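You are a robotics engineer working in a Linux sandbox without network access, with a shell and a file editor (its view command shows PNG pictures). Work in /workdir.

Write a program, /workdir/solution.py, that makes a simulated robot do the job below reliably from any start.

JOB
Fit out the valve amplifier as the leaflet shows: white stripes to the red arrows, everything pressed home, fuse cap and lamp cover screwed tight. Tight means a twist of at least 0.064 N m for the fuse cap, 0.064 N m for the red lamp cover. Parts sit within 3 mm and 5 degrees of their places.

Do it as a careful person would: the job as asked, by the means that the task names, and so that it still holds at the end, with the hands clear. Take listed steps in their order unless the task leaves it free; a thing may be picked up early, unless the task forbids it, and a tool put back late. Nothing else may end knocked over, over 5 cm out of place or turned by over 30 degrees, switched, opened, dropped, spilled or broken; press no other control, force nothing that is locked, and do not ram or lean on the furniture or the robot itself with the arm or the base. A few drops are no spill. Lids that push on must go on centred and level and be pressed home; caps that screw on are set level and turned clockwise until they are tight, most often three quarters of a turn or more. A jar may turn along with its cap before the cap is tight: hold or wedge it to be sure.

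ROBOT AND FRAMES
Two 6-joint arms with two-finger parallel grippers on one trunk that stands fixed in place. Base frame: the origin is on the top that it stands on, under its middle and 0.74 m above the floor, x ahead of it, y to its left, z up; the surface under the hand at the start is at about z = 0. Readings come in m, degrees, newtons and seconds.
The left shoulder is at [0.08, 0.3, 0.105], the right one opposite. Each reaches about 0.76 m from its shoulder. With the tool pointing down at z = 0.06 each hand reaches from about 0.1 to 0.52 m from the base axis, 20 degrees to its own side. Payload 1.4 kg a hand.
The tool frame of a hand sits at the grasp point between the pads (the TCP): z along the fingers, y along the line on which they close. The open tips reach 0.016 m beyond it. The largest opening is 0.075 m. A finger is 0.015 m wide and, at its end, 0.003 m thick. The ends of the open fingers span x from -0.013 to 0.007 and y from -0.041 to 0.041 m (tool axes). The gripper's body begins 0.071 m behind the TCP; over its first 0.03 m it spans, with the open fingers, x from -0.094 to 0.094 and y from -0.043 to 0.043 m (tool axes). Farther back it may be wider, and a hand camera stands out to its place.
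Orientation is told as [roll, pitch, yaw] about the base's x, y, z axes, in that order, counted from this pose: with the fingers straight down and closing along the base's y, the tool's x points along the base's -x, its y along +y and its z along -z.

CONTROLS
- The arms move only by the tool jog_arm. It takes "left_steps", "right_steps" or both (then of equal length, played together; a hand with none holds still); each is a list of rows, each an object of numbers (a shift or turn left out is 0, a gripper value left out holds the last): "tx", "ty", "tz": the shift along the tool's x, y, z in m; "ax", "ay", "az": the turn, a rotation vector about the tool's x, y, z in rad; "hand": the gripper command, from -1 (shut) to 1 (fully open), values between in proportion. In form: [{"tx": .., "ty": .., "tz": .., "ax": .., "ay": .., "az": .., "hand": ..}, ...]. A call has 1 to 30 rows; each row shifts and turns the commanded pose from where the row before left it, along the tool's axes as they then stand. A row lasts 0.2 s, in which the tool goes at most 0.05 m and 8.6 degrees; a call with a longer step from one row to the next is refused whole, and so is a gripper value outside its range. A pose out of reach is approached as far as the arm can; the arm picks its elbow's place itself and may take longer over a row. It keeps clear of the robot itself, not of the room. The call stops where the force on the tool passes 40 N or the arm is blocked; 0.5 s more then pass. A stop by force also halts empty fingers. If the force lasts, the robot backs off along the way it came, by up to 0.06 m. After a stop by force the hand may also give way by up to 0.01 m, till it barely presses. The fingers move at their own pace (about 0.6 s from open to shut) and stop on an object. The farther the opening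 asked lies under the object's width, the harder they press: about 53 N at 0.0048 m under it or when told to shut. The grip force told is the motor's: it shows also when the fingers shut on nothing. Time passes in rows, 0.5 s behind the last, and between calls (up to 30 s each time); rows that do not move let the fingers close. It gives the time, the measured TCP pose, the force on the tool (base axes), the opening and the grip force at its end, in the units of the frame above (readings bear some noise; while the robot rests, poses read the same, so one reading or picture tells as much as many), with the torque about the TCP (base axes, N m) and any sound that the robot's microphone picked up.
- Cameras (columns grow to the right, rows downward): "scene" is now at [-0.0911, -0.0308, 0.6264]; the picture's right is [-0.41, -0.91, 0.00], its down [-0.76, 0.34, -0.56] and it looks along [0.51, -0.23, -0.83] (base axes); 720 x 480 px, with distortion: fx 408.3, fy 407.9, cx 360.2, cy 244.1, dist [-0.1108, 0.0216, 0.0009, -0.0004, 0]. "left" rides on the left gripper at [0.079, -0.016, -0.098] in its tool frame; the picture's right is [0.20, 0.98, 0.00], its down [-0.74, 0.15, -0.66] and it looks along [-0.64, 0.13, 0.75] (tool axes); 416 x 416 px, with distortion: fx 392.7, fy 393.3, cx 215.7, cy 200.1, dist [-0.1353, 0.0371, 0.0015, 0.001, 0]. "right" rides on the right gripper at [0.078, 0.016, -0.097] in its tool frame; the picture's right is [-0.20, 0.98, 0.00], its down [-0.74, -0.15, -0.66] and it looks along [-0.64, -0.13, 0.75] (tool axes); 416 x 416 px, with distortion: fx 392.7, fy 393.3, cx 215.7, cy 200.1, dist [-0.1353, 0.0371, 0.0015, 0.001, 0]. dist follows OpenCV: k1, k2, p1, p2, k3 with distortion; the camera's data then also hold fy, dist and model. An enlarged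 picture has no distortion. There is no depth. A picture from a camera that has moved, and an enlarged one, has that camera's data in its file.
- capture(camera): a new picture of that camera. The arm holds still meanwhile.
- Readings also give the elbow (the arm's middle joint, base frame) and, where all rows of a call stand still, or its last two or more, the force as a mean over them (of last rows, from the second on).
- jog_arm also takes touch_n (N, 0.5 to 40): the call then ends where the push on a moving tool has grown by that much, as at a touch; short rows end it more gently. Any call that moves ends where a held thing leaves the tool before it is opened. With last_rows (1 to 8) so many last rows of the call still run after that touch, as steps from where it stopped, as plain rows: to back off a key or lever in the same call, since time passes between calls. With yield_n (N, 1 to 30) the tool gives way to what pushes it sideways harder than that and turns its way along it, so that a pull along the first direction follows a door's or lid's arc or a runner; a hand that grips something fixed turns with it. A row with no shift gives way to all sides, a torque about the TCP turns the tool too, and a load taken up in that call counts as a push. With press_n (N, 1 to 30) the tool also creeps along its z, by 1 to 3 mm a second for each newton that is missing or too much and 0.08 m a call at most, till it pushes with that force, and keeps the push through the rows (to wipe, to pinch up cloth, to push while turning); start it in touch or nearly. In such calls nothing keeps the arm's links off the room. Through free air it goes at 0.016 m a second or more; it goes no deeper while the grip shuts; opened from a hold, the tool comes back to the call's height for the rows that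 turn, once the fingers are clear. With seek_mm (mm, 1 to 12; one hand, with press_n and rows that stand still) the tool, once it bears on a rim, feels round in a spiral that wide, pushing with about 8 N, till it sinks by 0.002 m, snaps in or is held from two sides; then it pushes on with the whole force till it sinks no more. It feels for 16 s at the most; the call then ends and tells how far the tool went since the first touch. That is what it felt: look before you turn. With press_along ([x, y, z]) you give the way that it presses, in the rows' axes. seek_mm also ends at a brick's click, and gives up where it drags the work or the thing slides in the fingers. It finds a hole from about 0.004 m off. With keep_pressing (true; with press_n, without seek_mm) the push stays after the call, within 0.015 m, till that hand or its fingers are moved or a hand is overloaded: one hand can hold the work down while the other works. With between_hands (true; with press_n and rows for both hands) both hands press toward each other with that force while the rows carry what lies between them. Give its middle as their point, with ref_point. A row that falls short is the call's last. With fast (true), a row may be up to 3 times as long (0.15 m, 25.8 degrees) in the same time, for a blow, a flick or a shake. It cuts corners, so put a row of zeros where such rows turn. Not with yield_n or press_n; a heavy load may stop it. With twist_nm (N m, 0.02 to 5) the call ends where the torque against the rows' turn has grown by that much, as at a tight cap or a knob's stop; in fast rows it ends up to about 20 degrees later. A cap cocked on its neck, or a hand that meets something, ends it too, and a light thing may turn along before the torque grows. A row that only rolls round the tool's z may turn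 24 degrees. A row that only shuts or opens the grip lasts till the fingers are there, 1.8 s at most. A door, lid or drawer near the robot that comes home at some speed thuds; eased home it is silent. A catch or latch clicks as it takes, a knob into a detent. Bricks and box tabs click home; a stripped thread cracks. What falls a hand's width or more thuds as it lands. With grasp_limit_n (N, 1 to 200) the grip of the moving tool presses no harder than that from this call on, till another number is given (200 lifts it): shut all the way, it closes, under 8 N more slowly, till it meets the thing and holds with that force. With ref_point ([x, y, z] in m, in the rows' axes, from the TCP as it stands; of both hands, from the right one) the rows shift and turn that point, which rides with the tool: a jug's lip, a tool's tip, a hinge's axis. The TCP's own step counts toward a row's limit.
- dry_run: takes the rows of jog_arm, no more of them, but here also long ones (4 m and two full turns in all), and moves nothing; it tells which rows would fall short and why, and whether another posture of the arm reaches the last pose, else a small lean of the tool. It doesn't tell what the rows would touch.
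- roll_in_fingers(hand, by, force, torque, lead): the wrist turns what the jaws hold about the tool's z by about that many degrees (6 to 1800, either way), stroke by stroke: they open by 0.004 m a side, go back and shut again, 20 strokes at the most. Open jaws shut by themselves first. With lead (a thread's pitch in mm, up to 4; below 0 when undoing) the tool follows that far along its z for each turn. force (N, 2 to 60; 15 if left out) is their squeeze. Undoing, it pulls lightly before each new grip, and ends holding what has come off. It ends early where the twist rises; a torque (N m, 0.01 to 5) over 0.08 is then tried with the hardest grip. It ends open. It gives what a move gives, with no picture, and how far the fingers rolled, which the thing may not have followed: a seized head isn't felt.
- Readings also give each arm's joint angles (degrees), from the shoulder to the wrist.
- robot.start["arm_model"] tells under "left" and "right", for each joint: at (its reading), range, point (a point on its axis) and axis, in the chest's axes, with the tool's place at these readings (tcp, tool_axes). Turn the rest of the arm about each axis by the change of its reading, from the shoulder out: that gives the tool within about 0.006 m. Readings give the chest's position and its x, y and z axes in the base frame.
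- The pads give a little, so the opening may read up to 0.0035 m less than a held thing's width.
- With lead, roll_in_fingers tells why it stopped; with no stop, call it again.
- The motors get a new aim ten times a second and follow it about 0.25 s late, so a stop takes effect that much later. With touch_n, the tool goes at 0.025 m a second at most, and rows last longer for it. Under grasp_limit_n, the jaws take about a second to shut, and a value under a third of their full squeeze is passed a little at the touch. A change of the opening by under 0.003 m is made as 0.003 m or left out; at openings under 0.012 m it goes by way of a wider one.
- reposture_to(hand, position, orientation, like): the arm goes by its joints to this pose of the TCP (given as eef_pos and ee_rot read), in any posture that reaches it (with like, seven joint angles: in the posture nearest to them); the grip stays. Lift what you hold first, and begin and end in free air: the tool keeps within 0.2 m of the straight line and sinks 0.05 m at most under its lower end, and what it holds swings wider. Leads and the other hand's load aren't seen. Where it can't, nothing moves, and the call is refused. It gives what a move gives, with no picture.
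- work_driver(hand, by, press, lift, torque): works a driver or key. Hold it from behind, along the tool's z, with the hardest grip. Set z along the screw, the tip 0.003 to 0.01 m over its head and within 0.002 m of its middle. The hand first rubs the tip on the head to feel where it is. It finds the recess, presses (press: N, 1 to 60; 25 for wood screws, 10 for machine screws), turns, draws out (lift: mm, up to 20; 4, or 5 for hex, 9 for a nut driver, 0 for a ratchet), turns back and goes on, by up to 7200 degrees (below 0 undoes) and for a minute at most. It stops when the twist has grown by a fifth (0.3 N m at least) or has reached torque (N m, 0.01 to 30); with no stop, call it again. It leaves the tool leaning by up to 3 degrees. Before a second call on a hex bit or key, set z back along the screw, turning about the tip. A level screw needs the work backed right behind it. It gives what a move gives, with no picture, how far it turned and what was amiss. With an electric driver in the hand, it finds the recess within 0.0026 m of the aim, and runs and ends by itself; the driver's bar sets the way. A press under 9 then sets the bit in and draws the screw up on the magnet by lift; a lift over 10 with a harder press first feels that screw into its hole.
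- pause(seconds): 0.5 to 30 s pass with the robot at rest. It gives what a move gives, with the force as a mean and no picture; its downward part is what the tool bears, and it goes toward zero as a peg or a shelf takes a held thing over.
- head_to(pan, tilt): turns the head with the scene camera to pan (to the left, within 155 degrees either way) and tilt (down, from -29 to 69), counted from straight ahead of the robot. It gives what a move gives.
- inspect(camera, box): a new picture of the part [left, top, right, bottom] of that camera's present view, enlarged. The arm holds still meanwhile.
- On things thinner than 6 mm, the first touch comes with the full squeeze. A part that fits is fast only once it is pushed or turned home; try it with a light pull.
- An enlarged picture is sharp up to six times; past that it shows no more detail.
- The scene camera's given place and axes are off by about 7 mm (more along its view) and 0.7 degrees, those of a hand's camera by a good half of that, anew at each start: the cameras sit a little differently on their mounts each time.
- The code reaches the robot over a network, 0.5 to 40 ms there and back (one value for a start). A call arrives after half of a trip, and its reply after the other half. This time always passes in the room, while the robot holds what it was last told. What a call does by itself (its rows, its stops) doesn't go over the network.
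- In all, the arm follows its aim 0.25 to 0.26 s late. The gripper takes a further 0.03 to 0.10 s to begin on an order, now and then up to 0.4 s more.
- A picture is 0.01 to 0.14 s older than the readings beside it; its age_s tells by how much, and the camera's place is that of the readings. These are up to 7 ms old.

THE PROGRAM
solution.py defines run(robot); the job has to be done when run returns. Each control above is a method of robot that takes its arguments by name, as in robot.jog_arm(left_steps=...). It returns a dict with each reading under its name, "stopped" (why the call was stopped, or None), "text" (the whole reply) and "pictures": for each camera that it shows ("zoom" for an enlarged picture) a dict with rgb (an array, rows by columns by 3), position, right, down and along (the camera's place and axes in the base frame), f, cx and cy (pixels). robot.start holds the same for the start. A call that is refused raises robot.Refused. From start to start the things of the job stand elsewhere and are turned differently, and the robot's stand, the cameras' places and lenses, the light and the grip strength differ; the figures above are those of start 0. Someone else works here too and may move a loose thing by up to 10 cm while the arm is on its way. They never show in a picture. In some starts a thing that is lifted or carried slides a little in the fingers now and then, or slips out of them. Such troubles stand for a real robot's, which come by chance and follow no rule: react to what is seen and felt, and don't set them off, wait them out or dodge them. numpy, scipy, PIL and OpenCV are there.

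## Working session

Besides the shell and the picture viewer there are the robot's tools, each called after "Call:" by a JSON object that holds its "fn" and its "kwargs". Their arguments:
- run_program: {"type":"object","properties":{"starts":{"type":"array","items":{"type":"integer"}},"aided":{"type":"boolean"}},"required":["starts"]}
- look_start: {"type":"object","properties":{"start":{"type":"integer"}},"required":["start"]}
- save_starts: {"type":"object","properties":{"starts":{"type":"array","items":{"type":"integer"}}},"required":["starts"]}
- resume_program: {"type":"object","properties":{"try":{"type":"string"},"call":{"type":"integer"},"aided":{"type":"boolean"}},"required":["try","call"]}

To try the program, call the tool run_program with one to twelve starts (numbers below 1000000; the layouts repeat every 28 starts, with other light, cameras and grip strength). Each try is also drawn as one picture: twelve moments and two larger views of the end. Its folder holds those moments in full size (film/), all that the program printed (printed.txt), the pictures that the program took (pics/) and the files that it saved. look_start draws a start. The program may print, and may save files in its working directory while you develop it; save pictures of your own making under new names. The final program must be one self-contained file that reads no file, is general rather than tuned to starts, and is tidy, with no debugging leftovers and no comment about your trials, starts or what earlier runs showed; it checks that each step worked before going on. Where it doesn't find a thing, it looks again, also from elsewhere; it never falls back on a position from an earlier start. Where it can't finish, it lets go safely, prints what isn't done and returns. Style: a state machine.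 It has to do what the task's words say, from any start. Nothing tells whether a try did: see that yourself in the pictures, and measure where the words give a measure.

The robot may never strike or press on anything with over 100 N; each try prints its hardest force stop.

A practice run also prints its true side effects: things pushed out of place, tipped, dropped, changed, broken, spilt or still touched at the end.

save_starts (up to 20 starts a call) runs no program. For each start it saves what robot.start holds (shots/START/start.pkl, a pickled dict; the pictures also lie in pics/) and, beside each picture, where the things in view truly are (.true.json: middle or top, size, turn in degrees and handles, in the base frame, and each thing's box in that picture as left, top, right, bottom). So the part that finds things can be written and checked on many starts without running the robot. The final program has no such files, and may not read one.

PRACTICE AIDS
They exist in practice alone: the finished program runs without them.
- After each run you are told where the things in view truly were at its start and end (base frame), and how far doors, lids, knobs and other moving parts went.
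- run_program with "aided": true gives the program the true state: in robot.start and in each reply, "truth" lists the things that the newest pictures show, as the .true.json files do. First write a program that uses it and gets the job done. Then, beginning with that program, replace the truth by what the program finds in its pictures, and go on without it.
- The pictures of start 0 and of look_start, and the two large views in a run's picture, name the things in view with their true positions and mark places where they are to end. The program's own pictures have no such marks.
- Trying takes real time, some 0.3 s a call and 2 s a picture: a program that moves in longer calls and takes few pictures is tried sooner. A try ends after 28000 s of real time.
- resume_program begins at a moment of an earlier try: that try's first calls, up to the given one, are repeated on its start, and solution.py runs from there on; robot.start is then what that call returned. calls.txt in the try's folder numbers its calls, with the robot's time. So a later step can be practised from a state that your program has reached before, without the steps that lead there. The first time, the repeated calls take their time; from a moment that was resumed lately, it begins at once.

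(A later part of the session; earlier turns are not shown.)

```bash
cd /workdir; ls; wc -l src/*; cat src/90_job.py
```

```text
bak
build.sh
dev
mont.py
pics
runs
shots
solution.py
src
start0
   208 src/10_geometry.py
   369 src/20_calibration.py
   247 src/30_rig.py
   249 src/40_space.py
   380 src/50_parts.py
   411 src/60_vision.py
   232 src/65_edges.py
   377 src/70_plan.py
   361 src/80_eyes.py
   333 src/85_hands.py
   348 src/90_job.py
  3515 total


# ----------------------------------------------------------------------------
# The job
# ----------------------------------------------------------------------------

MOST_SETBACKS, MOST_SETBACKS_OF_SEAT, MOST_LEGS = 60, 16, 110
MOST_STRIPE_ERROR = 4 * DEG


class State(enum.Enum):
    """Each state is worked by the job's method of that name, which returns the next state."""

    PREPARE = "prepare"
    CHECK_CHASSIS = "check_chassis"
    SURVEY = "survey"
    SEARCH = "search"
    CHOOSE = "choose"
    APPROACH = "approach"
    GRASP = "grasp"
    CARRY = "carry"
    SET_DOWN = "set_down"
    INSERT = "insert"
    CONFIRM = "confirm"
    LOOK_AGAIN = "look_again"
    PRESS = "press"
    SCREW = "screw"
    RECOVER = "recover"
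    FINISH = "finish"
    DONE = "done"


class Job:
    def __init__(self, robot):
        self.rig, self.seats = Rig(robot), leaflet_seats()
        self.bench = self.arms = self.eyes = self.hands = None
        self.seat = self.part = self.plan = self.pick = self.place = self.frame = self.goal = None
        self.may_seat = self.calibrated = False
        self.failed_in = self.trouble = self.lost = None
        self.setbacks = self.setbacks_when_checked = self.legs = self.rack_tries = self.seat_tries = 0

    def run(self):
        state = State.PREPARE
        while state is not State.DONE:
            try:
                state = getattr(self, state.value)()
            except Trouble as trouble:
                print(f"{state.value}: {trouble}")
                self.setbacks, self.trouble = self.setbacks + 1, trouble
                if state is not State.RECOVER:
                    self.failed_in = state
                state = State.RECOVER if self.setbacks < MOST_SETBACKS else State.FINISH

    def future_solids(self, seats):
        return [solid for seat in seats if not seat.done for solid in Part(seat.kind, seat.frame(self.bench.chassis)).solids()]

    def plan_for(self, part, seat):
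        return Plan(self.rig.calibration, self.bench, part, [seat], self.future_solids(self.seats))

    # Getting to know the bench

    def prepare(self):
        rig = self.rig
        place = find_chassis(rig.lenses["scene"])
        for y in (0.0, -0.3, 0.3):
            place = place or find_chassis(rig.turn_head(np.array([0.35, y, 0.0])))
        if place is None:
            print("The chassis is nowhere to be seen.")
            return State.FINISH
        rig.calibration.place_chassis(*place)
        self.bench = Bench(rig.calibration.chassis)
        self.arms = Arms(rig, self.bench)
        self.eyes = Eyes(rig, self.bench, self.arms)
        self.hands = Hands(rig, self.bench, self.arms, self.eyes)
        self.arms.park_both()
        self.eyes.calibrate()
        self.calibrated = True
        return State.SURVEY

    def check_chassis(self):
        self.setbacks_when_checked = self.setbacks
        self.arms.park_both()
        self.eyes.check_chassis()
        return State.CHOOSE

    def survey(self):
        self.check_chassis()
        self.eyes.survey()
        return State.SEARCH

    def search(self):
        """Looks for missing parts. One that was lost at its seat and shows nowhere may be cocked there, and will be felt for."""
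        if any(self.bench.missing(seat.kind) for seat in self.seats if not seat.done) and self.eyes.search():
            return State.SEARCH
        lost = self.lost
        if lost and self.bench.missing(lost.kind) and not self.bench.part_in(lost.seat):
            self.bench.parts.append(lost)
            lost.seat.redone, self.lost = True, None
        return State.CHOOSE

    # Choosing what to do next

    def choose(self):
        open_seats = [seat for seat in self.seats if not seat.done]
        due = [seat for seat in open_seats if seat.step == open_seats[0].step and seat.setbacks < MOST_SETBACKS_OF_SEAT]
        if not due or self.legs > MOST_LEGS:
            return State.FINISH
        if self.setbacks >= self.setbacks_when_checked + 2:
            return State.CHECK_CHASSIS
        self.seat = min(due, key=lambda seat: (self.bench.part_in(seat) is None, seat.setbacks // 2))
        self.part = self.bench.part_in(self.seat)
        if self.part and self.part.fitted:
            return State.PRESS if self.seat.snaps else State.SCREW
        for part in self.bench.loose():
            if part.sure and not part.safe and self.gets_shut_in(part) and self.move_aside(part):
                return State.APPROACH
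        parts = [self.part] if self.part else [part for part in self.bench.loose(self.seat.kind) if not part.seat]
        choices = []
        for part in parts:
            plan = self.plan_for(part, self.seat)
            pick = plan.pick(True, self.rig)
            if pick and pick.cost < HOPELESS:
                choices.append((pick.cost + part.setbacks + 5 * (not part.sure), plan, pick))
        sure = [part for part in parts if part.sure]
        if not sure and not choices or all(part.suspect for part in sure) and self.seat.setbacks % 4 == 2:
            self.seat.setbacks += 3
            return State.SURVEY
        if choices:
            _, self.plan, self.pick = min(choices, key=lambda choice: choice[0])
            self.part, self.may_seat = self.plan.part, True
            return State.APPROACH
        for thing in (self.seat, *parts):
            thing.setbacks += 1
        near = [(min(np.linalg.norm(other.middle - part.middle) for part in parts), other) for other in self.bench.loose()]
        for distance, other in sorted(near, key=lambda entry: entry[0]):
            if 0 < distance < 0.12 and self.move_aside(other):
                return State.APPROACH
        return State.CHOOSE

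    def gets_shut_in(self, part):
        """Whether the parts that are fitted before this one would leave no good hold on it; it is asked only once."""
        own = [seat for seat in self.seats if seat.kind is part.kind and not seat.done]
        part.safe = True
        if not own:
            return False
        before = self.future_solids([seat for seat in self.seats if seat.step <= own[0].step and own != [seat]])
        if gaps(before, part.middle[None] + 0.05 * UP, 0.09, floor=False) > 0.05:
            return False
        ways = Reaches(self.rig.calibration, self.bench.obstacles([part]) + before, part, [rest_of(part)[0]], grasps_of(part.kind), 0.3)
        return ways.cost.min(initial=np.inf) > 1.1

    def move_aside(self, part):
        """Plans to bring a part to a good rest before its turn; returns whether that can be done."""
        self.plan = self.plan_for(part, min((seat for seat in self.seats if seat.kind is part.kind), key=lambda seat: seat.done))
        self.part, self.may_seat = part, False
        self.pick = self.plan.pick(False, self.rig)
        return self.pick is not None and self.pick.cost < HOPELESS

    # One leg of a part's way

    def approach(self):
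        """Looks at the part from just short of the hold, until the best hold is the one that the hand is at."""
        rig, arms, part = self.rig, self.arms, self.part
        self.legs += 1
        for looks in range(1, 8):
            self.goal = self.pick.side, joints_for(self.pick.side, self.pick.tool)
            hovers = part.examined and (part.oriented or part.kind is not SHIELD)
            if not hovers:
                self.eyes.examine(part)
                part.setbacks += part.kind is SHIELD and not part.oriented
            else:
                hover = shifted(self.pick.tool, self.pick.way)
                arms.travel(self.pick.side, joints_for(self.pick.side, hover), self.pick.opening)
                self.eyes.check(part)
            self.pick = self.plan.pick(self.may_seat, rig, max(looks - 1, 1))
            if self.pick is None:
                raise Trouble(f"there is no hold on the {part.kind.name}")
            step = step_between(rig.tool(arms.side), shifted(self.pick.tool, self.pick.way))
            if hovers and self.pick.side == arms.side and np.linalg.norm(step[:3]) < 0.02 and np.linalg.norm(step[3:]) < 20 * DEG:
                return State.GRASP
        raise Trouble(f"no hold on the {part.kind.name} stays good")

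    def grasp(self):
        self.hands.take(self.part, self.pick)
        self.hands.lift(self.part.depth)
        self.eyes.look_in_hand()
        self.rack_tries, self.seat_tries = 2, (2 * self.part.stripe_seen if self.part.kind.stripe else 3) * self.may_seat
        return State.CARRY

    def carry(self):
        arms = self.arms
        puts = self.plan.puts(arms.side, self.pick.opening, arms.grip, self.seat_tries > 0, self.rack_tries > 0)
        for self.place, self.frame in itertools.islice(puts, 12):
            self.goal = arms.side, joints_for(arms.side, self.frame @ inverse(arms.grip))
            for tool in self.hands.lookouts(self.place, self.frame):
                if arms.can_reach(joints_for(arms.side, tool)):
                    if isinstance(self.place, Hole):
                        self.eyes.look_at_rack(self.goal[1])
                        self.hands.make_sure_of_hold()
                    arms.travel(arms.side, joints_for(arms.side, tool))
                    return State.SET_DOWN if isinstance(self.place, Rest) else State.INSERT
        self.hands.put_back(self.pick)
        raise Trouble(f"there is no place for the {self.part.kind.name} as it was held")

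    def set_down(self):
        self.hands.put_down(self.place, self.frame)
        return State.CHOOSE

    def insert(self):
        self.hands.insert(self.seat, self.frame)
        return State.CONFIRM

    # Making a part fast in its seat

    def confirm(self):
        """Sees whether the part sits as it should. One that is still to be pressed home will also be felt for."""
        self.goal, seen = None, self.eyes.find_seated(self.part)
        return self.accept(seen) if seen or self.seat.snaps or self.seat.redone else State.LOOK_AGAIN

    def look_again(self):
        self.eyes.view(self.part)
        seen = self.eyes.find_seated(self.part)
        if seen is None and not self.seat.redone:
            raise Mistaken(f"the {self.part.kind.name} does not show in its seat")
        return self.accept(seen)

    def accept(self, seen):
        """Leaves the part in its seat, unless it shows cocked or with its stripe off the arrow."""
        part, seat = self.part, self.seat
        if seen and seen.is_tipped and self.rig.latches() < 1 and seat.setbacks < MOST_SETBACKS_OF_SEAT / 2:
            part.frame, part.fitted = seen.frame, False
            raise Trouble(f"the {part.kind.name} sits cocked")
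        if seen and seen.stripe_seen and not seat.redone:
            if abs(heading((inverse(seat.frame(self.bench.chassis)) @ seen.frame)[:3, 0])) > MOST_STRIPE_ERROR:
                part.frame, part.fitted, seat.redone = along_axis(UP, part.frame[:3, 3], seen.frame[:3, 0]), False, True
                raise Trouble(f"the stripe of the {part.kind.name} is off the arrow")
        part.fitted, seat.done = True, self.rig.latches() > 0 if seat.snaps else part.kind not in SCREWED
        return State.CHOOSE

    def hover_at(self, pick):
        """Brings the hand to just short of a hold on the seated part; returns how far that shows from where it was expected."""
        part = self.part
        if pick is None:
            raise Trouble(f"there is no room to make the {part.kind.name} fast")
        part.shunned.append((pick.side, joints_for(pick.side, pick.tool)))
        self.arms.travel(pick.side, joints_for(pick.side, shifted(pick.tool, pick.way)), pick.opening)
        seen = self.eyes.find_seated(part)
        shift = (seen.middle - part.middle) * (1, 1, 0) if seen and not seen.is_tipped else 0 * UP
        pick.tool = shifted(pick.tool, shift)
        return shift

    def press(self):
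        pick = pressing_hold(self.rig.calibration, self.bench, self.part)
        self.hover_at(pick)
        self.hands.press_on_top(self.part, pick)
        if self.rig.latches() < 1:
            self.part.fitted = False
            raise Trouble(f"the {self.part.kind.name} does not snap home")
        return State.CONFIRM

    def screw(self):
        pick, arc = turning_hold(self.rig.calibration, self.bench, self.part)
        shift = self.hover_at(pick)
        if not self.hands.screw_tight(self.part, pick, shifted(arc, shift)):
            self.part.fitted = False
            raise Trouble(f"the {self.part.kind.name} does not get tight")
        self.seat.done = True
        return State.CHOOSE

    # When something has not worked

    def recover(self):
        hands, part = self.hands, self.part
        for side in SIDES:
            self.rig.relax(side)
        if not self.calibrated:
            return State.PREPARE if self.setbacks < 3 else State.FINISH
        if self.failed_in in (State.CHECK_CHASSIS, State.SURVEY, State.SEARCH, State.CHOOSE):
            return State.CHOOSE
        if self.goal:
            part.shunned.append(self.goal)
        part.setbacks += 1
        self.seat.setbacks += self.may_seat or part.seat is self.seat
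        self.goal = None
        if hands.holds() and self.failed_in is not State.GRASP:
            return self.carry_on()
        if hands.holds():
            if isinstance(self.trouble, Mistaken):
                part.handled = part.oriented = False
            hands.put_back(self.pick)
            part.examined = False
            return State.SEARCH
        state = self.account_for(part)
        if self.failed_in not in (State.APPROACH, State.CONFIRM, State.LOOK_AGAIN):
            self.rig.set_fingers(self.arms.side, max(hands.opening, self.rig.width(self.arms.side)))
            hands.back_off(part)
        return state

    def account_for(self, part):
        """Settles what has become of the part, which is not in the hand after a setback; returns the next state."""
        seat, slipped = self.seat, self.arms.held is not None
        stuck, missed = isinstance(self.trouble, Stuck), isinstance(self.trouble, Mistaken) and part.seat is seat
        if slipped:
            self.arms.follow()
            self.arms.held = None
        home = shifted(seat.frame(self.bench.chassis), -seat.drop * UP)
        at_seat = part.kind is seat.kind and np.linalg.norm((part.frame - home)[:2, 3]) < 0.01
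        state = State.SEARCH
        if stuck and at_seat and self.failed_in is State.GRASP:
            part.fitted, seat.done = True, part.kind not in SCREWED
        elif at_seat and (slipped or stuck or missed and part.fitted):
            part.seat, part.frame, part.fitted, state = seat, home, False, State.LOOK_AGAIN
        elif (slipped or missed) and part in self.bench.parts:
            self.eyes.give_up(part)
            self.lost = part if self.failed_in is State.LOOK_AGAIN else self.lost
        part.examined = part.seat is not None
        return state

    def carry_on(self):
        """Takes the held part off the place where it has failed, to try there anew or somewhere else."""
        failed_in, self.failed_in = self.failed_in, State.CARRY
        if failed_in in (State.SET_DOWN, State.INSERT):
            self.rack_tries -= failed_in is State.SET_DOWN
            self.seat_tries -= failed_in is State.INSERT
            self.hands.lift(max(self.frame[2, 3] + self.place.lift - self.hands.foot()[2], 0.002))
            if failed_in is State.INSERT and self.part.kind is SHIELD and self.rig.popped():
                self.rig.heard, self.seat_tries, self.seat.play = "", 0, 0.7 * self.seat.play
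                next(seat for seat in self.seats if seat.place == self.seat.place).done = False
        return State.CARRY

    def finish(self):
        try:
            if self.hands and self.hands.holds():
                self.seat_tries = self.rack_tries = 0
                self.carry()
                self.set_down()
            if self.arms:
                self.arms.park_both()
        except Trouble as trouble:
            print(f"finish: {trouble}")
        for seat in self.seats:
            if not seat.done:
                print(f"Not done: step {seat.step}, a {seat.kind.name}.")
        return State.DONE


def run(robot):
    Job(robot).run()
```

```bash
cd /workdir; cat src/30_rig.py; cat src/85_hands.py
```

```text
# ----------------------------------------------------------------------------
# The robot, moved in true (calibrated) poses
# ----------------------------------------------------------------------------

FULL_OPENING = 0.075
ROW_SECONDS = 0.2
JOINT_LAG, MOST_BEND = 0.2 * DEG, 11 * DEG
STIFFNESS = np.array([85.0, 85.0, 85.0, 12.0, 12.0, 12.0])
ROW_KEYS = ("tx", "ty", "tz", "ax", "ay", "az")
ROW_LIMITS = np.array([0.049, 8.4 * DEG])


def straight_poses(start, end, count):
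    """Evenly spaced poses after the start, up to the end."""
    step = step_between(start, end)
    shares = np.arange(1, count + 1)[:, None] / count
    return start @ pose(Rotation.from_rotvec(shares * step[3:]).as_matrix(), shares * step[:3])


def rows_through(poses):
    return [dict(zip(ROW_KEYS, map(float, step))) for step in step_between(np.array(poses[:-1]), np.array(poses[1:]))]


def bent(side, joints, point, force):
    """What the soft arm has to be told, so that in this posture a point of the tool exerts that force."""
    return joints + slopes(lambda posture: apply(tool_pose(side, posture), point), joints)[1].T @ force / STIFFNESS


class Rig:
    """The arms, the head and the cameras."""

    def __init__(self, robot):
        self.robot, self.reply = robot, robot.start
        self.calibration = Calibration(robot.start)
        self.commanded = {side: read_tool(robot.start, side) for side in SIDES}
        self.lenses = {name: Picture(name, data) for name, data in robot.start["pictures"].items()}
        self.aim = {side: FULL_OPENING for side in SIDES}
        self.stopped, self.heard = set(), ""

    def call(self, control, **arguments):
        try:
            reply = getattr(self.robot, control)(**arguments)
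        except self.robot.Refused as refusal:
            raise Trouble(f"{control} was refused: {refusal}") from None
        self.heard += "".join(line for line in reply["text"].splitlines() if line.startswith("heard"))
        if "left_eef_pos" in reply:
            self.reply = reply
            for side in SIDES:
                self.calibration.arm_moved(side, self.read_joints(side))
        return reply

    def read_joints(self, side):
        joints = joints_for(side, read_tool(self.reply, side), TOLD_ROOTS)
        told = np.array(self.reply[side + "_joint angles"])[[0, 1, 3, 4, 5, 6]] * DEG
        return joints if np.all(abs(joints - told) < 1 * DEG) else told

    def joints(self, side):
        return self.calibration.true_joints(side, self.read_joints(side))

    def told_joints(self, side):
        """The true posture that the arm has been told to take."""
        return self.calibration.true_joints(side, joints_for(side, self.commanded[side], TOLD_ROOTS))

    def tool(self, side):
        return tool_pose(side, self.joints(side))

    def width(self, side):
        return self.reply[side + "_width"]

    def latches(self):
        """How many more snaps than pops have been heard."""
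        return self.heard.count("snap") - self.heard.count("pop")

    def popped(self):
        return "pop" in self.heard

    def twist(self, side):
        """The torque on the tool about the upright."""
        return self.reply[side + "_ft_torque"][2]

    # Looking

    def turn_head(self, point):
        offset = point - self.lenses["scene"].told[:3, 3]
        tilt = np.arctan2(-offset[2], np.hypot(offset[0], offset[1]))
        self.call("head_to", pan=float(np.clip(heading(offset) / DEG, -150, 150)), tilt=float(np.clip(tilt / DEG, -25, 68)))
        self.calibration.head_moved()
        return self.look("scene")

    def look(self, camera):
        picture = Picture(camera, self.call("capture", camera=camera)["pictures"][camera])
        self.calibration.locate(picture)
        self.lenses[camera] = picture
        return picture

    def lens(self, camera):
        """The camera as it stands now, for telling where things will show."""
        lens = self.lenses[camera]
        view = Picture.__new__(Picture)
        view.__dict__.update(lens.__dict__)
        if camera != "scene":
            view.told = read_tool(self.reply, camera) @ self.calibration.nominal_mount[camera]
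        self.calibration.locate(view)
        return view

    def look_closely(self, camera, points, border=0.01):
        """An enlarged picture of these points, or None if they are out of view."""
        lens, points = self.lens(camera), np.reshape(points, (-1, 3))
        pixels = lens.project(points)
        if pixels.min() < -2000 or not lens.holds(pixels.mean(0), 4):
            return None
        half = (np.ptp(pixels, axis=0) / 2 + border / lens.scale_at(points.mean(0)))
        half = np.maximum(half, lens.size / 12)
        middle = (pixels.min(0) + pixels.max(0)) / 2
        low, high = np.maximum(middle - half, 0), np.minimum(middle + half, lens.size - 1)
        if np.all(high - low > 0.8 * lens.size):
            return self.look(camera)
        reply = self.call("inspect", camera=camera, box=[int(round(v)) for v in (*low, *high)])
        picture = Picture(camera, reply["pictures"]["zoom"])
        self.calibration.locate(picture)
        return picture

    # Moving

    def jog(self, side, joints, opening=None, **options):
        """Runs through true postures, one for each row. The fingers narrow in the first row or widen in the last."""
        joints = np.reshape(joints, (-1, 6))
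        if np.isnan(joints).any():
            raise Trouble("a pose is out of reach")
        anchors = np.unique(np.r_[np.arange(0, len(joints), 5), len(joints) - 1])
        errors = np.array([joints[k] - self.calibration.read_joints(side, joints[k]) for k in anchors])
        errors = np.column_stack([np.interp(np.arange(len(joints)), anchors, column) for column in errors.T])
        poses, limits = [self.commanded[side]], ROW_LIMITS * (3 if options.get("fast") else 1)
        for target in tool_pose(side, np.clip(joints - errors, JOINT_LOW, JOINT_HIGH), TOLD_ROOTS):
            sizes = np.linalg.norm(step_between(poses[-1], target).reshape(2, 3), axis=1)
            poses += list(straight_poses(poses[-1], target, 1 + int(max(sizes / limits))))
        rows = rows_through(poses)
        if opening is not None:
            rows[0 if opening < self.aim[side] else -1]["hand"] = self.grip_command(side, opening)
        for first in range(0, len(rows), 30):
            reply = self.call("jog_arm", **{side + "_steps": rows[first:first + 30]}, **options)
            if reply["stopped"] or "out of reach" in reply["text"]:
                self.commanded[side] = read_tool(reply, side)
                self.stopped.add(side)
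                if reply["stopped"]:
                    raise Trouble(f"the {side} arm has stopped: {reply['stopped']}")
                self.relax(side)
                if np.any(np.linalg.norm(step_between(self.commanded[side], poses[-1]).reshape(2, 3), axis=1) > (0.004, 3 * DEG)):
                    raise Astray(f"a pose is out of the {side} arm's reach")
                return
        self.commanded[side] = poses[-1]

    def would_reach(self, side, tool):
        """Whether the robot lets the tool come to a pose, however near to its own body that is."""
        joints = joints_for(side, shifted(tool, 0.002 * unit(arm_root(side) * (1, 1, 0) - tool[:3, 3])))
        if np.isnan(joints).any() or own_arm_gaps(side, joints)[0] > 0.005:
            return True
        way = np.linspace(self.read_joints(side), self.calibration.read_joints(side, joints), 5)[1:]
        rows = rows_through([self.commanded[side], *tool_pose(side, way, TOLD_ROOTS)])
        return "no clear posture" not in self.call("dry_run", **{side + "_steps": rows})["text"]

    def relax(self, side):
        """After a stop, makes the pose in which the arm stands exactly its commanded one."""
        if side in self.stopped:
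            self.stopped.remove(side)
            told, reply = read_tool(self.reply, side), self.reply
            self.call("reposture_to", hand=side, position=reply[side + "_eef_pos"], orientation=reply[side + "_ee_rot"])
            self.commanded[side] = told

    def grip_command(self, side, opening):
        self.aim[side] = float(np.clip(opening, 0, FULL_OPENING))
        return 2 * self.aim[side] / FULL_OPENING - 1

    def set_fingers(self, side, opening, squeeze=200.0):
        if self.call("jog_arm", **{side + "_steps": [{"hand": self.grip_command(side, opening)}]}, grasp_limit_n=squeeze)["stopped"]:
            self.stopped.add(side)
        self.relax(side)

    def glide(self, side, target, speed=0.08, lead=0.0):
        """Moves the tool in a straight line; the lead is added to the joints to make up for their lag."""
        start = self.tool(side)
        step = step_between(start, target)
        count = int(np.ceil(max(np.linalg.norm(step[:3]) / (speed * ROW_SECONDS), np.linalg.norm(step[3:]) / (6 * DEG), 1)))
        self.jog(side, joints_for(side, straight_poses(start, target, count)) + lead)

    def lead_toward(self, side, target):
        """By how much the joints have to be told past a pose to get there."""
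        return JOINT_LAG * np.clip((joints_for(side, target) - self.joints(side)) / JOINT_LAG, -1, 1)

    def push(self, side, point, force):
        """Bends the soft arm so that a point of the tool pushes straight down; returns how high the point then is."""
        told, goal = self.told_joints(side), bent(side, self.joints(side), point, -UP * force)
        try:
            self.jog(side, told + np.array([0.4, 0.75, 1, 1])[:, None] * (goal - told))
        except Trouble:
            self.relax(side)
        return apply(self.tool(side), point)[2]

    def most_push(self, side, point):
        """The hardest such push under which the wrist does not give too much."""
        joints = self.joints(side)
        return MOST_BEND / abs(bent(side, joints, point, -UP) - joints).max()

    def ease(self, side):
        """Takes the push off the arm."""
        self.jog(side, np.linspace(self.told_joints(side), self.joints(side), 3)[1:])


class Descent:
    """Brings a point of the tool exactly over a place and lowers it from there.

    Friction leaves each joint short of its aim by a steady amount if it always comes from
    the same side, so each approach starts a little higher and learns from the one before.
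    """

    def __init__(self, rig, side, point, target):
        self.rig, self.side, self.point, self.target = rig, side, point, target
        run_up = joints_for(side, shifted(target, 0.007 * UP)) - joints_for(side, target)
        self.run_up = np.copysign(np.maximum(abs(run_up), 0.7 * DEG), run_up)
        self.lead = -JOINT_LAG * np.sign(self.run_up)

    def miss(self):
        return apply(self.rig.tool(self.side), self.point) - apply(self.target, self.point)

    def hover_at(self, target, tolerance):
        self.target, goal = target, joints_for(self.side, target)
        for _ in range(4):
            self.rig.jog(self.side, [goal + self.run_up] * 2 + [goal + share * self.run_up + self.lead for share in (0.4, 0)])
            self.lead = np.clip(self.lead + goal - self.rig.joints(self.side), -6 * JOINT_LAG, 6 * JOINT_LAG)
            if np.linalg.norm(self.miss()[:2]) < tolerance:
                return

    def sink(self, depth, speed=0.02):
        """Goes down by so much; returns how far the point has stayed above that."""
        start, self.target = self.target, shifted(self.target, -depth * UP)
        poses = straight_poses(start, self.target, int(np.ceil(max(abs(depth) / (speed * ROW_SECONDS), 1))))
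        self.rig.jog(self.side, joints_for(self.side, poses) + self.lead)
        return self.miss()[2]

    def feel_down(self, rim, level):
        """Lowers the point in short steps past a rim, till it is held up or at the level; returns how high it then is."""
        for stop in np.unique(np.maximum(rim - np.r_[0.004, np.arange(0.009, 0.08, 0.01)], level - 0.001))[::-1]:
            short = self.sink(max(apply(self.target, self.point)[2] - stop, 0), 0.02 if stop > rim - 0.01 else 0.05)
            if short > 0.0028 and self.sink(0.0025) - short > 0.0012:
                break
        return apply(self.rig.tool(self.side), self.point)[2]


# ----------------------------------------------------------------------------
# Taking parts, putting them down and fitting them
# ----------------------------------------------------------------------------

SCREWING_SQUEEZE, TIGHT_TWIST, THREAD_ANGLE = 40.0, 0.17, 3.1 * 360 * DEG
LIGHT_PUSH, PUSHES_IN_HAND, PUSHES_ON_TOP = 2.0, (9, 18, 23), (18, 25, 30, 34)
TRIES_ASIDE = (0.0, 0.0, 0.6, -0.6, 0.0)


class Hands:
    """The work of the hand that holds a part."""

    def __init__(self, rig, bench, arms, eyes):
        self.rig, self.bench, self.arms, self.eyes = rig, bench, arms, eyes
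        self.opening, self.width = FULL_OPENING, 0.0

    def settle_at(self, tool):
        """Glides to a pose; where the arm comes to rest too far off it, it draws back a little and comes again, better aimed."""
        rig, side, aside = self.rig, self.arms.side, 0 * UP
        lead, back = rig.lead_toward(side, tool), 0.008 * unit(rig.tool(side)[:3, 3] - tool[:3, 3])
        rig.glide(side, tool, 0.06, lead)
        for _ in range(3):
            miss = rig.tool(side)[:3, 3] - tool[:3, 3]
            aside = np.clip(aside - miss / 2, -0.004, 0.004)
            joints = joints_for(side, shifted(tool, aside + np.outer((1, 1, 0.4, 0), back)))
            if np.linalg.norm(miss) < 0.002 or np.isnan(joints).any():
                return
            rig.jog(side, joints + np.outer((0, 0, 1, 1), lead))

    def ease_to(self, tool):
        self.rig.glide(self.arms.side, tool, 0.04, self.rig.lead_toward(self.arms.side, tool))

    def come_to(self, pick):
        """Brings the open hand from just short of a hold into it."""
        rig, side = self.rig, pick.side
        self.opening = pick.opening
        if abs(rig.aim[side] - pick.opening) > 0.002:
            rig.set_fingers(side, pick.opening)
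        rig.glide(side, shifted(pick.tool, 0.7 * pick.way))
        self.settle_at(pick.tool)

    def take(self, part, pick):
        rig, arms, side = self.rig, self.arms, pick.side
        self.come_to(pick)
        rig.set_fingers(side, 0.0)
        grip, height = pinched(part.kind, inverse(rig.tool(side)) @ part.frame)
        self.width = rig.width(side)
        narrowest = 2 * part.kind.radius_at(height + np.array([-0.006, 0.006])).min() - 0.0037
        if not max(narrowest, 0.6 * part.kind.radius) < self.width < pick.opening - 0.003:
            raise Mistaken(f"the fingers did not close on the {part.kind.name}")
        arms.held, arms.grip, part.handled, rig.heard = part, grip, True, ""

    def holds(self):
        return self.arms.held is not None and self.rig.width(self.arms.side) > 0.6 * self.width

    def make_sure_of_hold(self):
        if not self.holds():
            raise Trouble(f"the {self.arms.held.kind.name} has slipped out of the fingers")

    def foot(self):
< truncated lines 310-316 >
...aight up by so much, or else takes the best way into the clear; it is let go if it is stuck."""
        rig, side, part, start = self.rig, self.arms.side, self.arms.held, self.foot()[2]
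        tool = rig.tool(side)
        way = straight * UP if straight else way_off(rig.calibration, self.arms.router(side, self.width), tool, HOVER)[0]
        rig.glide(side, shifted(tool, way), 0.06)
        if self.foot()[2] < start + straight - 0.012 and self.push(-PUSHES_IN_HAND[-1]) < start + 0.006:
            self.arms.follow()
            self.let_go()
            raise Stuck(f"the {part.kind.name} is stuck")
        self.arms.follow()
        self.make_sure_of_hold()
        part.seat = None

    def let_go(self):
        rig, arms, part = self.rig, self.arms, self.arms.held
        rig.ease(arms.side)
        rig.set_fingers(arms.side, self.opening)
        arms.held = None
        self.back_off(part)

    def back_off(self, part):
        rig, side = self.rig, self.arms.side
        tool = rig.tool(side)
        way, _ = way_from(rig.calibration, self.bench, part, side, self.opening, tool)
        rig.glide(side, shifted(tool, way))

    def put_back(self, pick):
        """Returns what the hand holds to where it was taken."""
        if np.linalg.norm(self.rig.tool(pick.side)[:3, 3] - pick.tool[:3, 3]) > 0.05:
            self.arms.travel(pick.side, joints_for(pick.side, shifted(pick.tool, pick.way)))
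        self.ease_to(pick.tool)
        self.arms.follow()
        self.let_go()

    def lookouts(self, place, frame):
        """Tool poses from which to aim at a place: right over it, or first drawn back if the part would hide it."""
        arms, calibration = self.arms, self.rig.calibration
        over = shifted(frame, place.lift * UP) @ inverse(arms.grip)
        if isinstance(place, (Hole, Seat)) and over[2, 0] > 0.45:
            tools = shifted(over, np.array([[0.0], [0.02]]) * UP - (0.026 + arms.held.kind.radius) * unit(over[:3, 0] * (1, 1, 0)))
            yield from tools[room_for(calibration, arms.router(arms.side, self.width), tools) > 0.005][:1]
        yield over

    def aim(self, place, frame, level=None):
        """Looks at the held part and its place; returns the pose in which it is to end there."""
        bench, part, foot = self.bench, self.arms.held, frame[:3, 3]
        self.make_sure_of_hold()
        if isinstance(place, Rest):
            sight = self.eyes.look_in_hand(level=level)
            if isinstance(place, Hole):
                self.eyes.find_rack(sight, 0.002 if level is None else 0.004)
                self.arms.follow()
                foot = bench.hole_near(foot)
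        else:
            post = np.array([*foot[:2], DECK_Z])
            sight = self.eyes.look_in_hand(post + 0.01 * np.vstack([circle(4), 2.5 * UP]), level)
            if place.holder:
                foot = foot + self.eyes.find_holder(sight, place.holder, post) - post
        keyed = isinstance(place, Seat) and part.kind.stripe
        return along_axis(frame[:3, 2], foot, (frame if keyed else part.frame)[:3, 0])

    def line_up(self, place, frame):
        """Moves the part until it shows right over its place; returns the pose in which it is to end."""
        rig, arms = self.rig, self.arms
        for _ in range(3):
            frame = self.aim(place, frame)
            column = shifted(frame @ inverse(arms.grip), np.linspace(place.lift, 0, 4)[:, None] * UP)
            step = step_between(rig.tool(arms.side), column[0])
            room = room_for(rig.calibration, empty_hand(arms.side, self.width, self.bench.obstacles([arms.held])), column)
            if room.min() < -0.0015 or np.linalg.norm(step[3:]) > 30 * DEG:
                raise Trouble(f"the {arms.held.kind.name} sits too differently in the fingers")
            if np.linalg.norm(step[:3]) < 0.005 and np.linalg.norm(step[3:]) < 5 * DEG:
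                break
            rig.glide(arms.side, column[0], lead=rig.lead_toward(arms.side, column[0]))
        return frame

    def tool_at(self, frame, height):
        """The tool's pose with the part over its own, and its foot so high."""
        return shifted(frame, (height - frame[2, 3]) * UP) @ inverse(self.arms.grip)

    def lower_in(self, place, frame, slack):
        """Lowers the part past each ledge from a hover just over it, stirring it where it is held up; returns whether it is down.

        What goes over something is always stirred on the last ledge, as that is too low to be told by the height alone.
        The heights that count as past a ledge are raised by the slack.
        """
        rig, arms = self.rig, self.arms
        for ledge, floor in zip(place.ledges, [*np.add(place.ledges[1:], 0.004), frame[2, 3]]):
            descent = Descent(rig, arms.side, arms.grip[:3, 3], self.tool_at(frame, ledge + 0.004))
            descent.hover_at(descent.target, place.play / 2)
            height, past = descent.feel_down(ledge, floor), np.clip(floor + 0.002, ledge - 0.005, ledge - 0.002) + slack
            for anyway in (ledge == place.ledges[-1] < place.rim, False):
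                if (anyway or height > past) and not rig.latches():
                    height = self.stir(frame, height, 0.001 + 3 * place.play)
            if height > past or rig.latches():
                return rig.latches() != 0
        return True

    def stir(self, frame, height, radius):
        """Draws the foot to and fro through its place in ever new directions, under a light push; returns how high it then is."""
        side, foot, middle = self.arms.side, self.arms.grip[:3, 3], self.tool_at(frame, height)
        ways = np.repeat(circle(16)[7 * np.arange(9) % 16], 3, axis=0) * np.resize([0.4, 1, 1], 27)[:, None]
        self.rig.jog(side, [bent(side, joints_for(side, shifted(middle, radius * way)), foot, LIGHT_PUSH * (0.5 * way - 1.5 * UP))
                            for way in [*ways, 0 * UP]])
        return self.push(4 * LIGHT_PUSH)

    def slanted(self, place, frame, way, tilt, along, height):
        """The tool's pose with the part leaning by a share of the slant, and its foot so far along a way and so high."""
        turn = Rotation.from_rotvec(tilt * np.copysign(place.slant, place.slide) * np.cross(UP, way)).as_matrix()
        return pose(turn @ frame[:3, :3], np.append(frame[:2, 3], height) + along * way) @ inverse(self.arms.grip)

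    def slides(self, place, frame):
        """The ways along which the arm has room to slide the part in; best are those in the arm's own plane."""
        arms, reach = self.arms, abs(place.slide)
        across = link_frames(arms.side, joints_for(arms.side, self.tool_at(frame, place.rim)))[0][:3, 1]
        router = empty_hand(arms.side, self.width, self.bench.obstacles([arms.held]))
        for line in (np.cross(UP, across), across) if reach else ():
            ways = [way for way in (line, -line) if room_for(self.rig.calibration, router, np.array(
                [self.slanted(place, frame, way, 1, along, place.rim + up) for along, up in ((-reach, 0.015), (reach / 2, -0.003))])).min() > 0.002]
            if ways:
                return ways
        return []

    def slide_in(self, place, frame, way):
        """Draws the leaning part over the rim until its edge catches in the hole, and rights it; returns whether it is in."""
        rig, side, foot, reach = self.rig, self.arms.side, self.arms.grip[:3, 3], abs(place.slide)

        def posture(tilt, along, height, force=0 * UP):
            return bent(side, joints_for(side, self.slanted(place, frame, way, tilt, along * reach, height)), foot, force)

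        top = place.rim + 0.003 + 1.5 * reach * np.sin(place.slant)
        rig.jog(side, [posture(0, 0, top + 0.003), posture(0.5, -0.5, top + 0.005)])
        descent = Descent(rig, side, foot, self.slanted(place, frame, way, 1, -reach, top))
        descent.hover_at(descent.target, reach / 3)
        rig.jog(side, descent.lead + [posture(1, -1, (top + place.rim) / 2), posture(1, -1, place.rim - 0.001),
                                      posture(1, -1, place.rim - 0.001, -LIGHT_PUSH / 2 * UP)])
        touch = min(self.foot()[2], place.rim + 0.002) - 0.001
        drawing = [posture(1, 1.4 * share - 1, touch, LIGHT_PUSH * (share * way - UP)) for share in (0.25, 0.5, 0.75, 1)]
        righting = [posture(tilt, 0.4, touch - 0.002 * (1 - tilt), LIGHT_PUSH * (way - UP)) for tilt in (0.8, 0.6, 0.4, 0.2, 0, 0)]
        rig.jog(side, descent.lead * (1, 0, 0, 0, 1, 1) + (drawing + righting))
        height = self.push(2 * LIGHT_PUSH)
        if height > max(touch - 0.0028, place.rim - 0.005):
            return False
        rig.glide(side, shifted(rig.tool(side), min(frame[2, 3] - height - 0.001, -0.002) * UP), 0.025)
        down, offset = max(touch - 0.0055, frame[2, 3] + 0.003), self.foot() - frame[:3, 3]
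        return self.foot()[2] < down or self.stir(shifted(frame, offset), self.foot()[2], 0.002) < down

    def touch_rim(self, place, frame):
        """Sets the part down on the rim beside the hole, to learn how high its foot is; returns whether it has met the rim."""
        rig, side = self.rig, self.arms.side
        beside_hole = shifted(frame, 2 * place.slide * unit(rig.tool(side)[:3, 1] * (1, 1, 0)))
        descent = Descent(rig, side, self.arms.grip[:3, 3], self.tool_at(beside_hole, place.rim + 0.008))
        descent.hover_at(descent.target, 0.001)
        return descent.feel_down(place.rim, place.rim - 0.011) > place.rim - 0.008

    def feed_in(self, place, frame):
        """Gets the part into its place in light touches, with a new look after each miss; returns its pose there."""
        self.rig.heard = ""
        for attempt, aside in enumerate(TRIES_ASIDE):
            ways = self.slides(place, frame)
            if ways:
                way = ways[attempt % len(ways)]
                is_down = self.slide_in(place, shifted(frame, aside * place.slide * np.cross(UP, ways[0])), way)
            else:
                is_down = self.lower_in(place, frame, 0.0007 * attempt * (self.arms.held.kind in SCREWED))
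            if is_down and (isinstance(place, Hole) or np.linalg.norm((self.foot() - frame[:3, 3])[:2]) < 0.007):
                return frame
            level = next((ledge for ledge in place.ledges if abs(min(self.foot()[2], place.rim) - ledge) < 0.004), None)
            if level is None and ways:
                self.lift(place.rim + 0.012 - self.foot()[2])
                level = place.rim if self.touch_rim(place, frame) else None
            if level is None:
                self.lift(place.rim + 0.012 - self.foot()[2])
            frame = self.aim(place, frame, level)
        raise Trouble(f"the {self.arms.held.kind.name} does not go in")

    def put_down(self, rest, frame):
        arms, part = self.arms, self.arms.held
        if isinstance(rest, Hole):
            frame = self.feed_in(rest, self.line_up(rest, frame))
        else:
            try:
                frame = self.line_up(rest, frame)
            except Mistaken:
                part.handled = part.oriented = False
            self.ease_to(shifted(frame, -0.0015 * UP) @ inverse(arms.grip))
        self.make_sure_of_hold()
        arms.follow()
        part.move_to(frame[:3, 3], frame[:3, 2])
        part.examined = part.handled and frame[2, 2] > 0.99
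        self.let_go()

    def press_home(self, seat):
        """Pushes the part till it snaps in, as hard as fingers and wrist allow; or lightly to its level, if it does not snap."""
        rig, arms = self.rig, self.arms
        if seat.snaps:
            for force in np.unique(np.minimum(PUSHES_IN_HAND, rig.most_push(arms.side, arms.grip[:3, 3]))):
                if not rig.latches():
                    self.push(force)
            if rig.popped():
                raise Trouble(f"the {seat.kind.name} has loosened what is under it")
        elif not any(self.foot()[2] < seat.level + 0.002 or self.push(force) < seat.level + 0.003 for force in (5, 10)):
            raise Trouble(f"the {seat.kind.name} does not go home")

    def insert(self, seat, frame):
        part = self.arms.held
        frame = self.line_up(seat, frame)
        if part.kind.stripe and not part.stripe_seen:
            raise Trouble(f"the stripe of the {part.kind.name} does not show")
        frame = self.feed_in(seat, frame)
        part.seat = seat
        self.press_home(seat)
        part.frame = frame
        self.let_go()
        part.frame = shifted(frame, -seat.drop * UP)

    def press_on_top(self, part, pick):
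        """Pushes a part that is in its seat with the fingertips, ever harder, till it snaps."""
        rig, side, tips = self.rig, pick.side, TIP_Z * UP
        rig.heard, self.opening, above = "", pick.opening, shifted(pick.tool, 0.006 * UP)
        rig.glide(side, shifted(above, 0.007 * UP))
        descent = Descent(rig, side, tips, above)
        descent.hover_at(above, 0.001)
        descent.sink(0.009)
        is_there = rig.push(side, tips, 9) > part.point(part.kind.length)[2] - 0.007
        for force in PUSHES_ON_TOP:
            if is_there and rig.latches() < 1:
                rig.push(side, tips, force)
        rig.ease(side)
        rig.glide(side, shifted(rig.tool(side), 0.008 * UP))
        self.back_off(part)
        if not is_there:
            raise Mistaken(f"no {part.kind.name} is under the fingertips")

    def twist_after(self, side, postures):
        """Turns what the fingers hold; returns the torque that this takes, which is endless where they skid round it."""
        try:
            self.rig.jog(side, postures, fast=True)
        except Trouble:
            if "left the tool" in str(self.rig.reply["stopped"]):
                return np.inf
            raise
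        return self.rig.twist(side)

    def screw_tight(self, part, pick, arc):
        """Turns a cap clockwise in strokes along an arc of tool poses, till its thread is used up and it is tight twice running.

        The twist that counts as tight is the one asked for and the friction of the wrist on top. Returns whether it came to that.
        """
        rig, side = self.rig, pick.side
        ahead, back = joints_for(side, shifted(arc, -0.003 * UP)), joints_for(side, arc)
        self.come_to(pick)
        turned, twists, stretches = 0.0, [], np.array_split(np.arange(len(arc))[::-2][::-1], 1 + len(arc) // 12)
        while turned < 2 * THREAD_ANGLE:
            rig.set_fingers(side, 0.0, SCREWING_SQUEEZE)
            if rig.width(side) < 0.0135:
                raise Mistaken(f"no {part.kind.name} is between the fingers")
            twists.append(max([self.twist_after(side, ahead[rows]) for rows in stretches]))
            turned += (len(arc) - 1) * ARC_STEP
            rig.set_fingers(side, pick.opening)
            if turned > THREAD_ANGLE and min(twists[-2:]) > TIGHT_TWIST:
                self.back_off(part)
                return True
            rig.jog(side, np.concatenate([back[::-3], back[[0, 0]]]), fast=True)
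        return False
```

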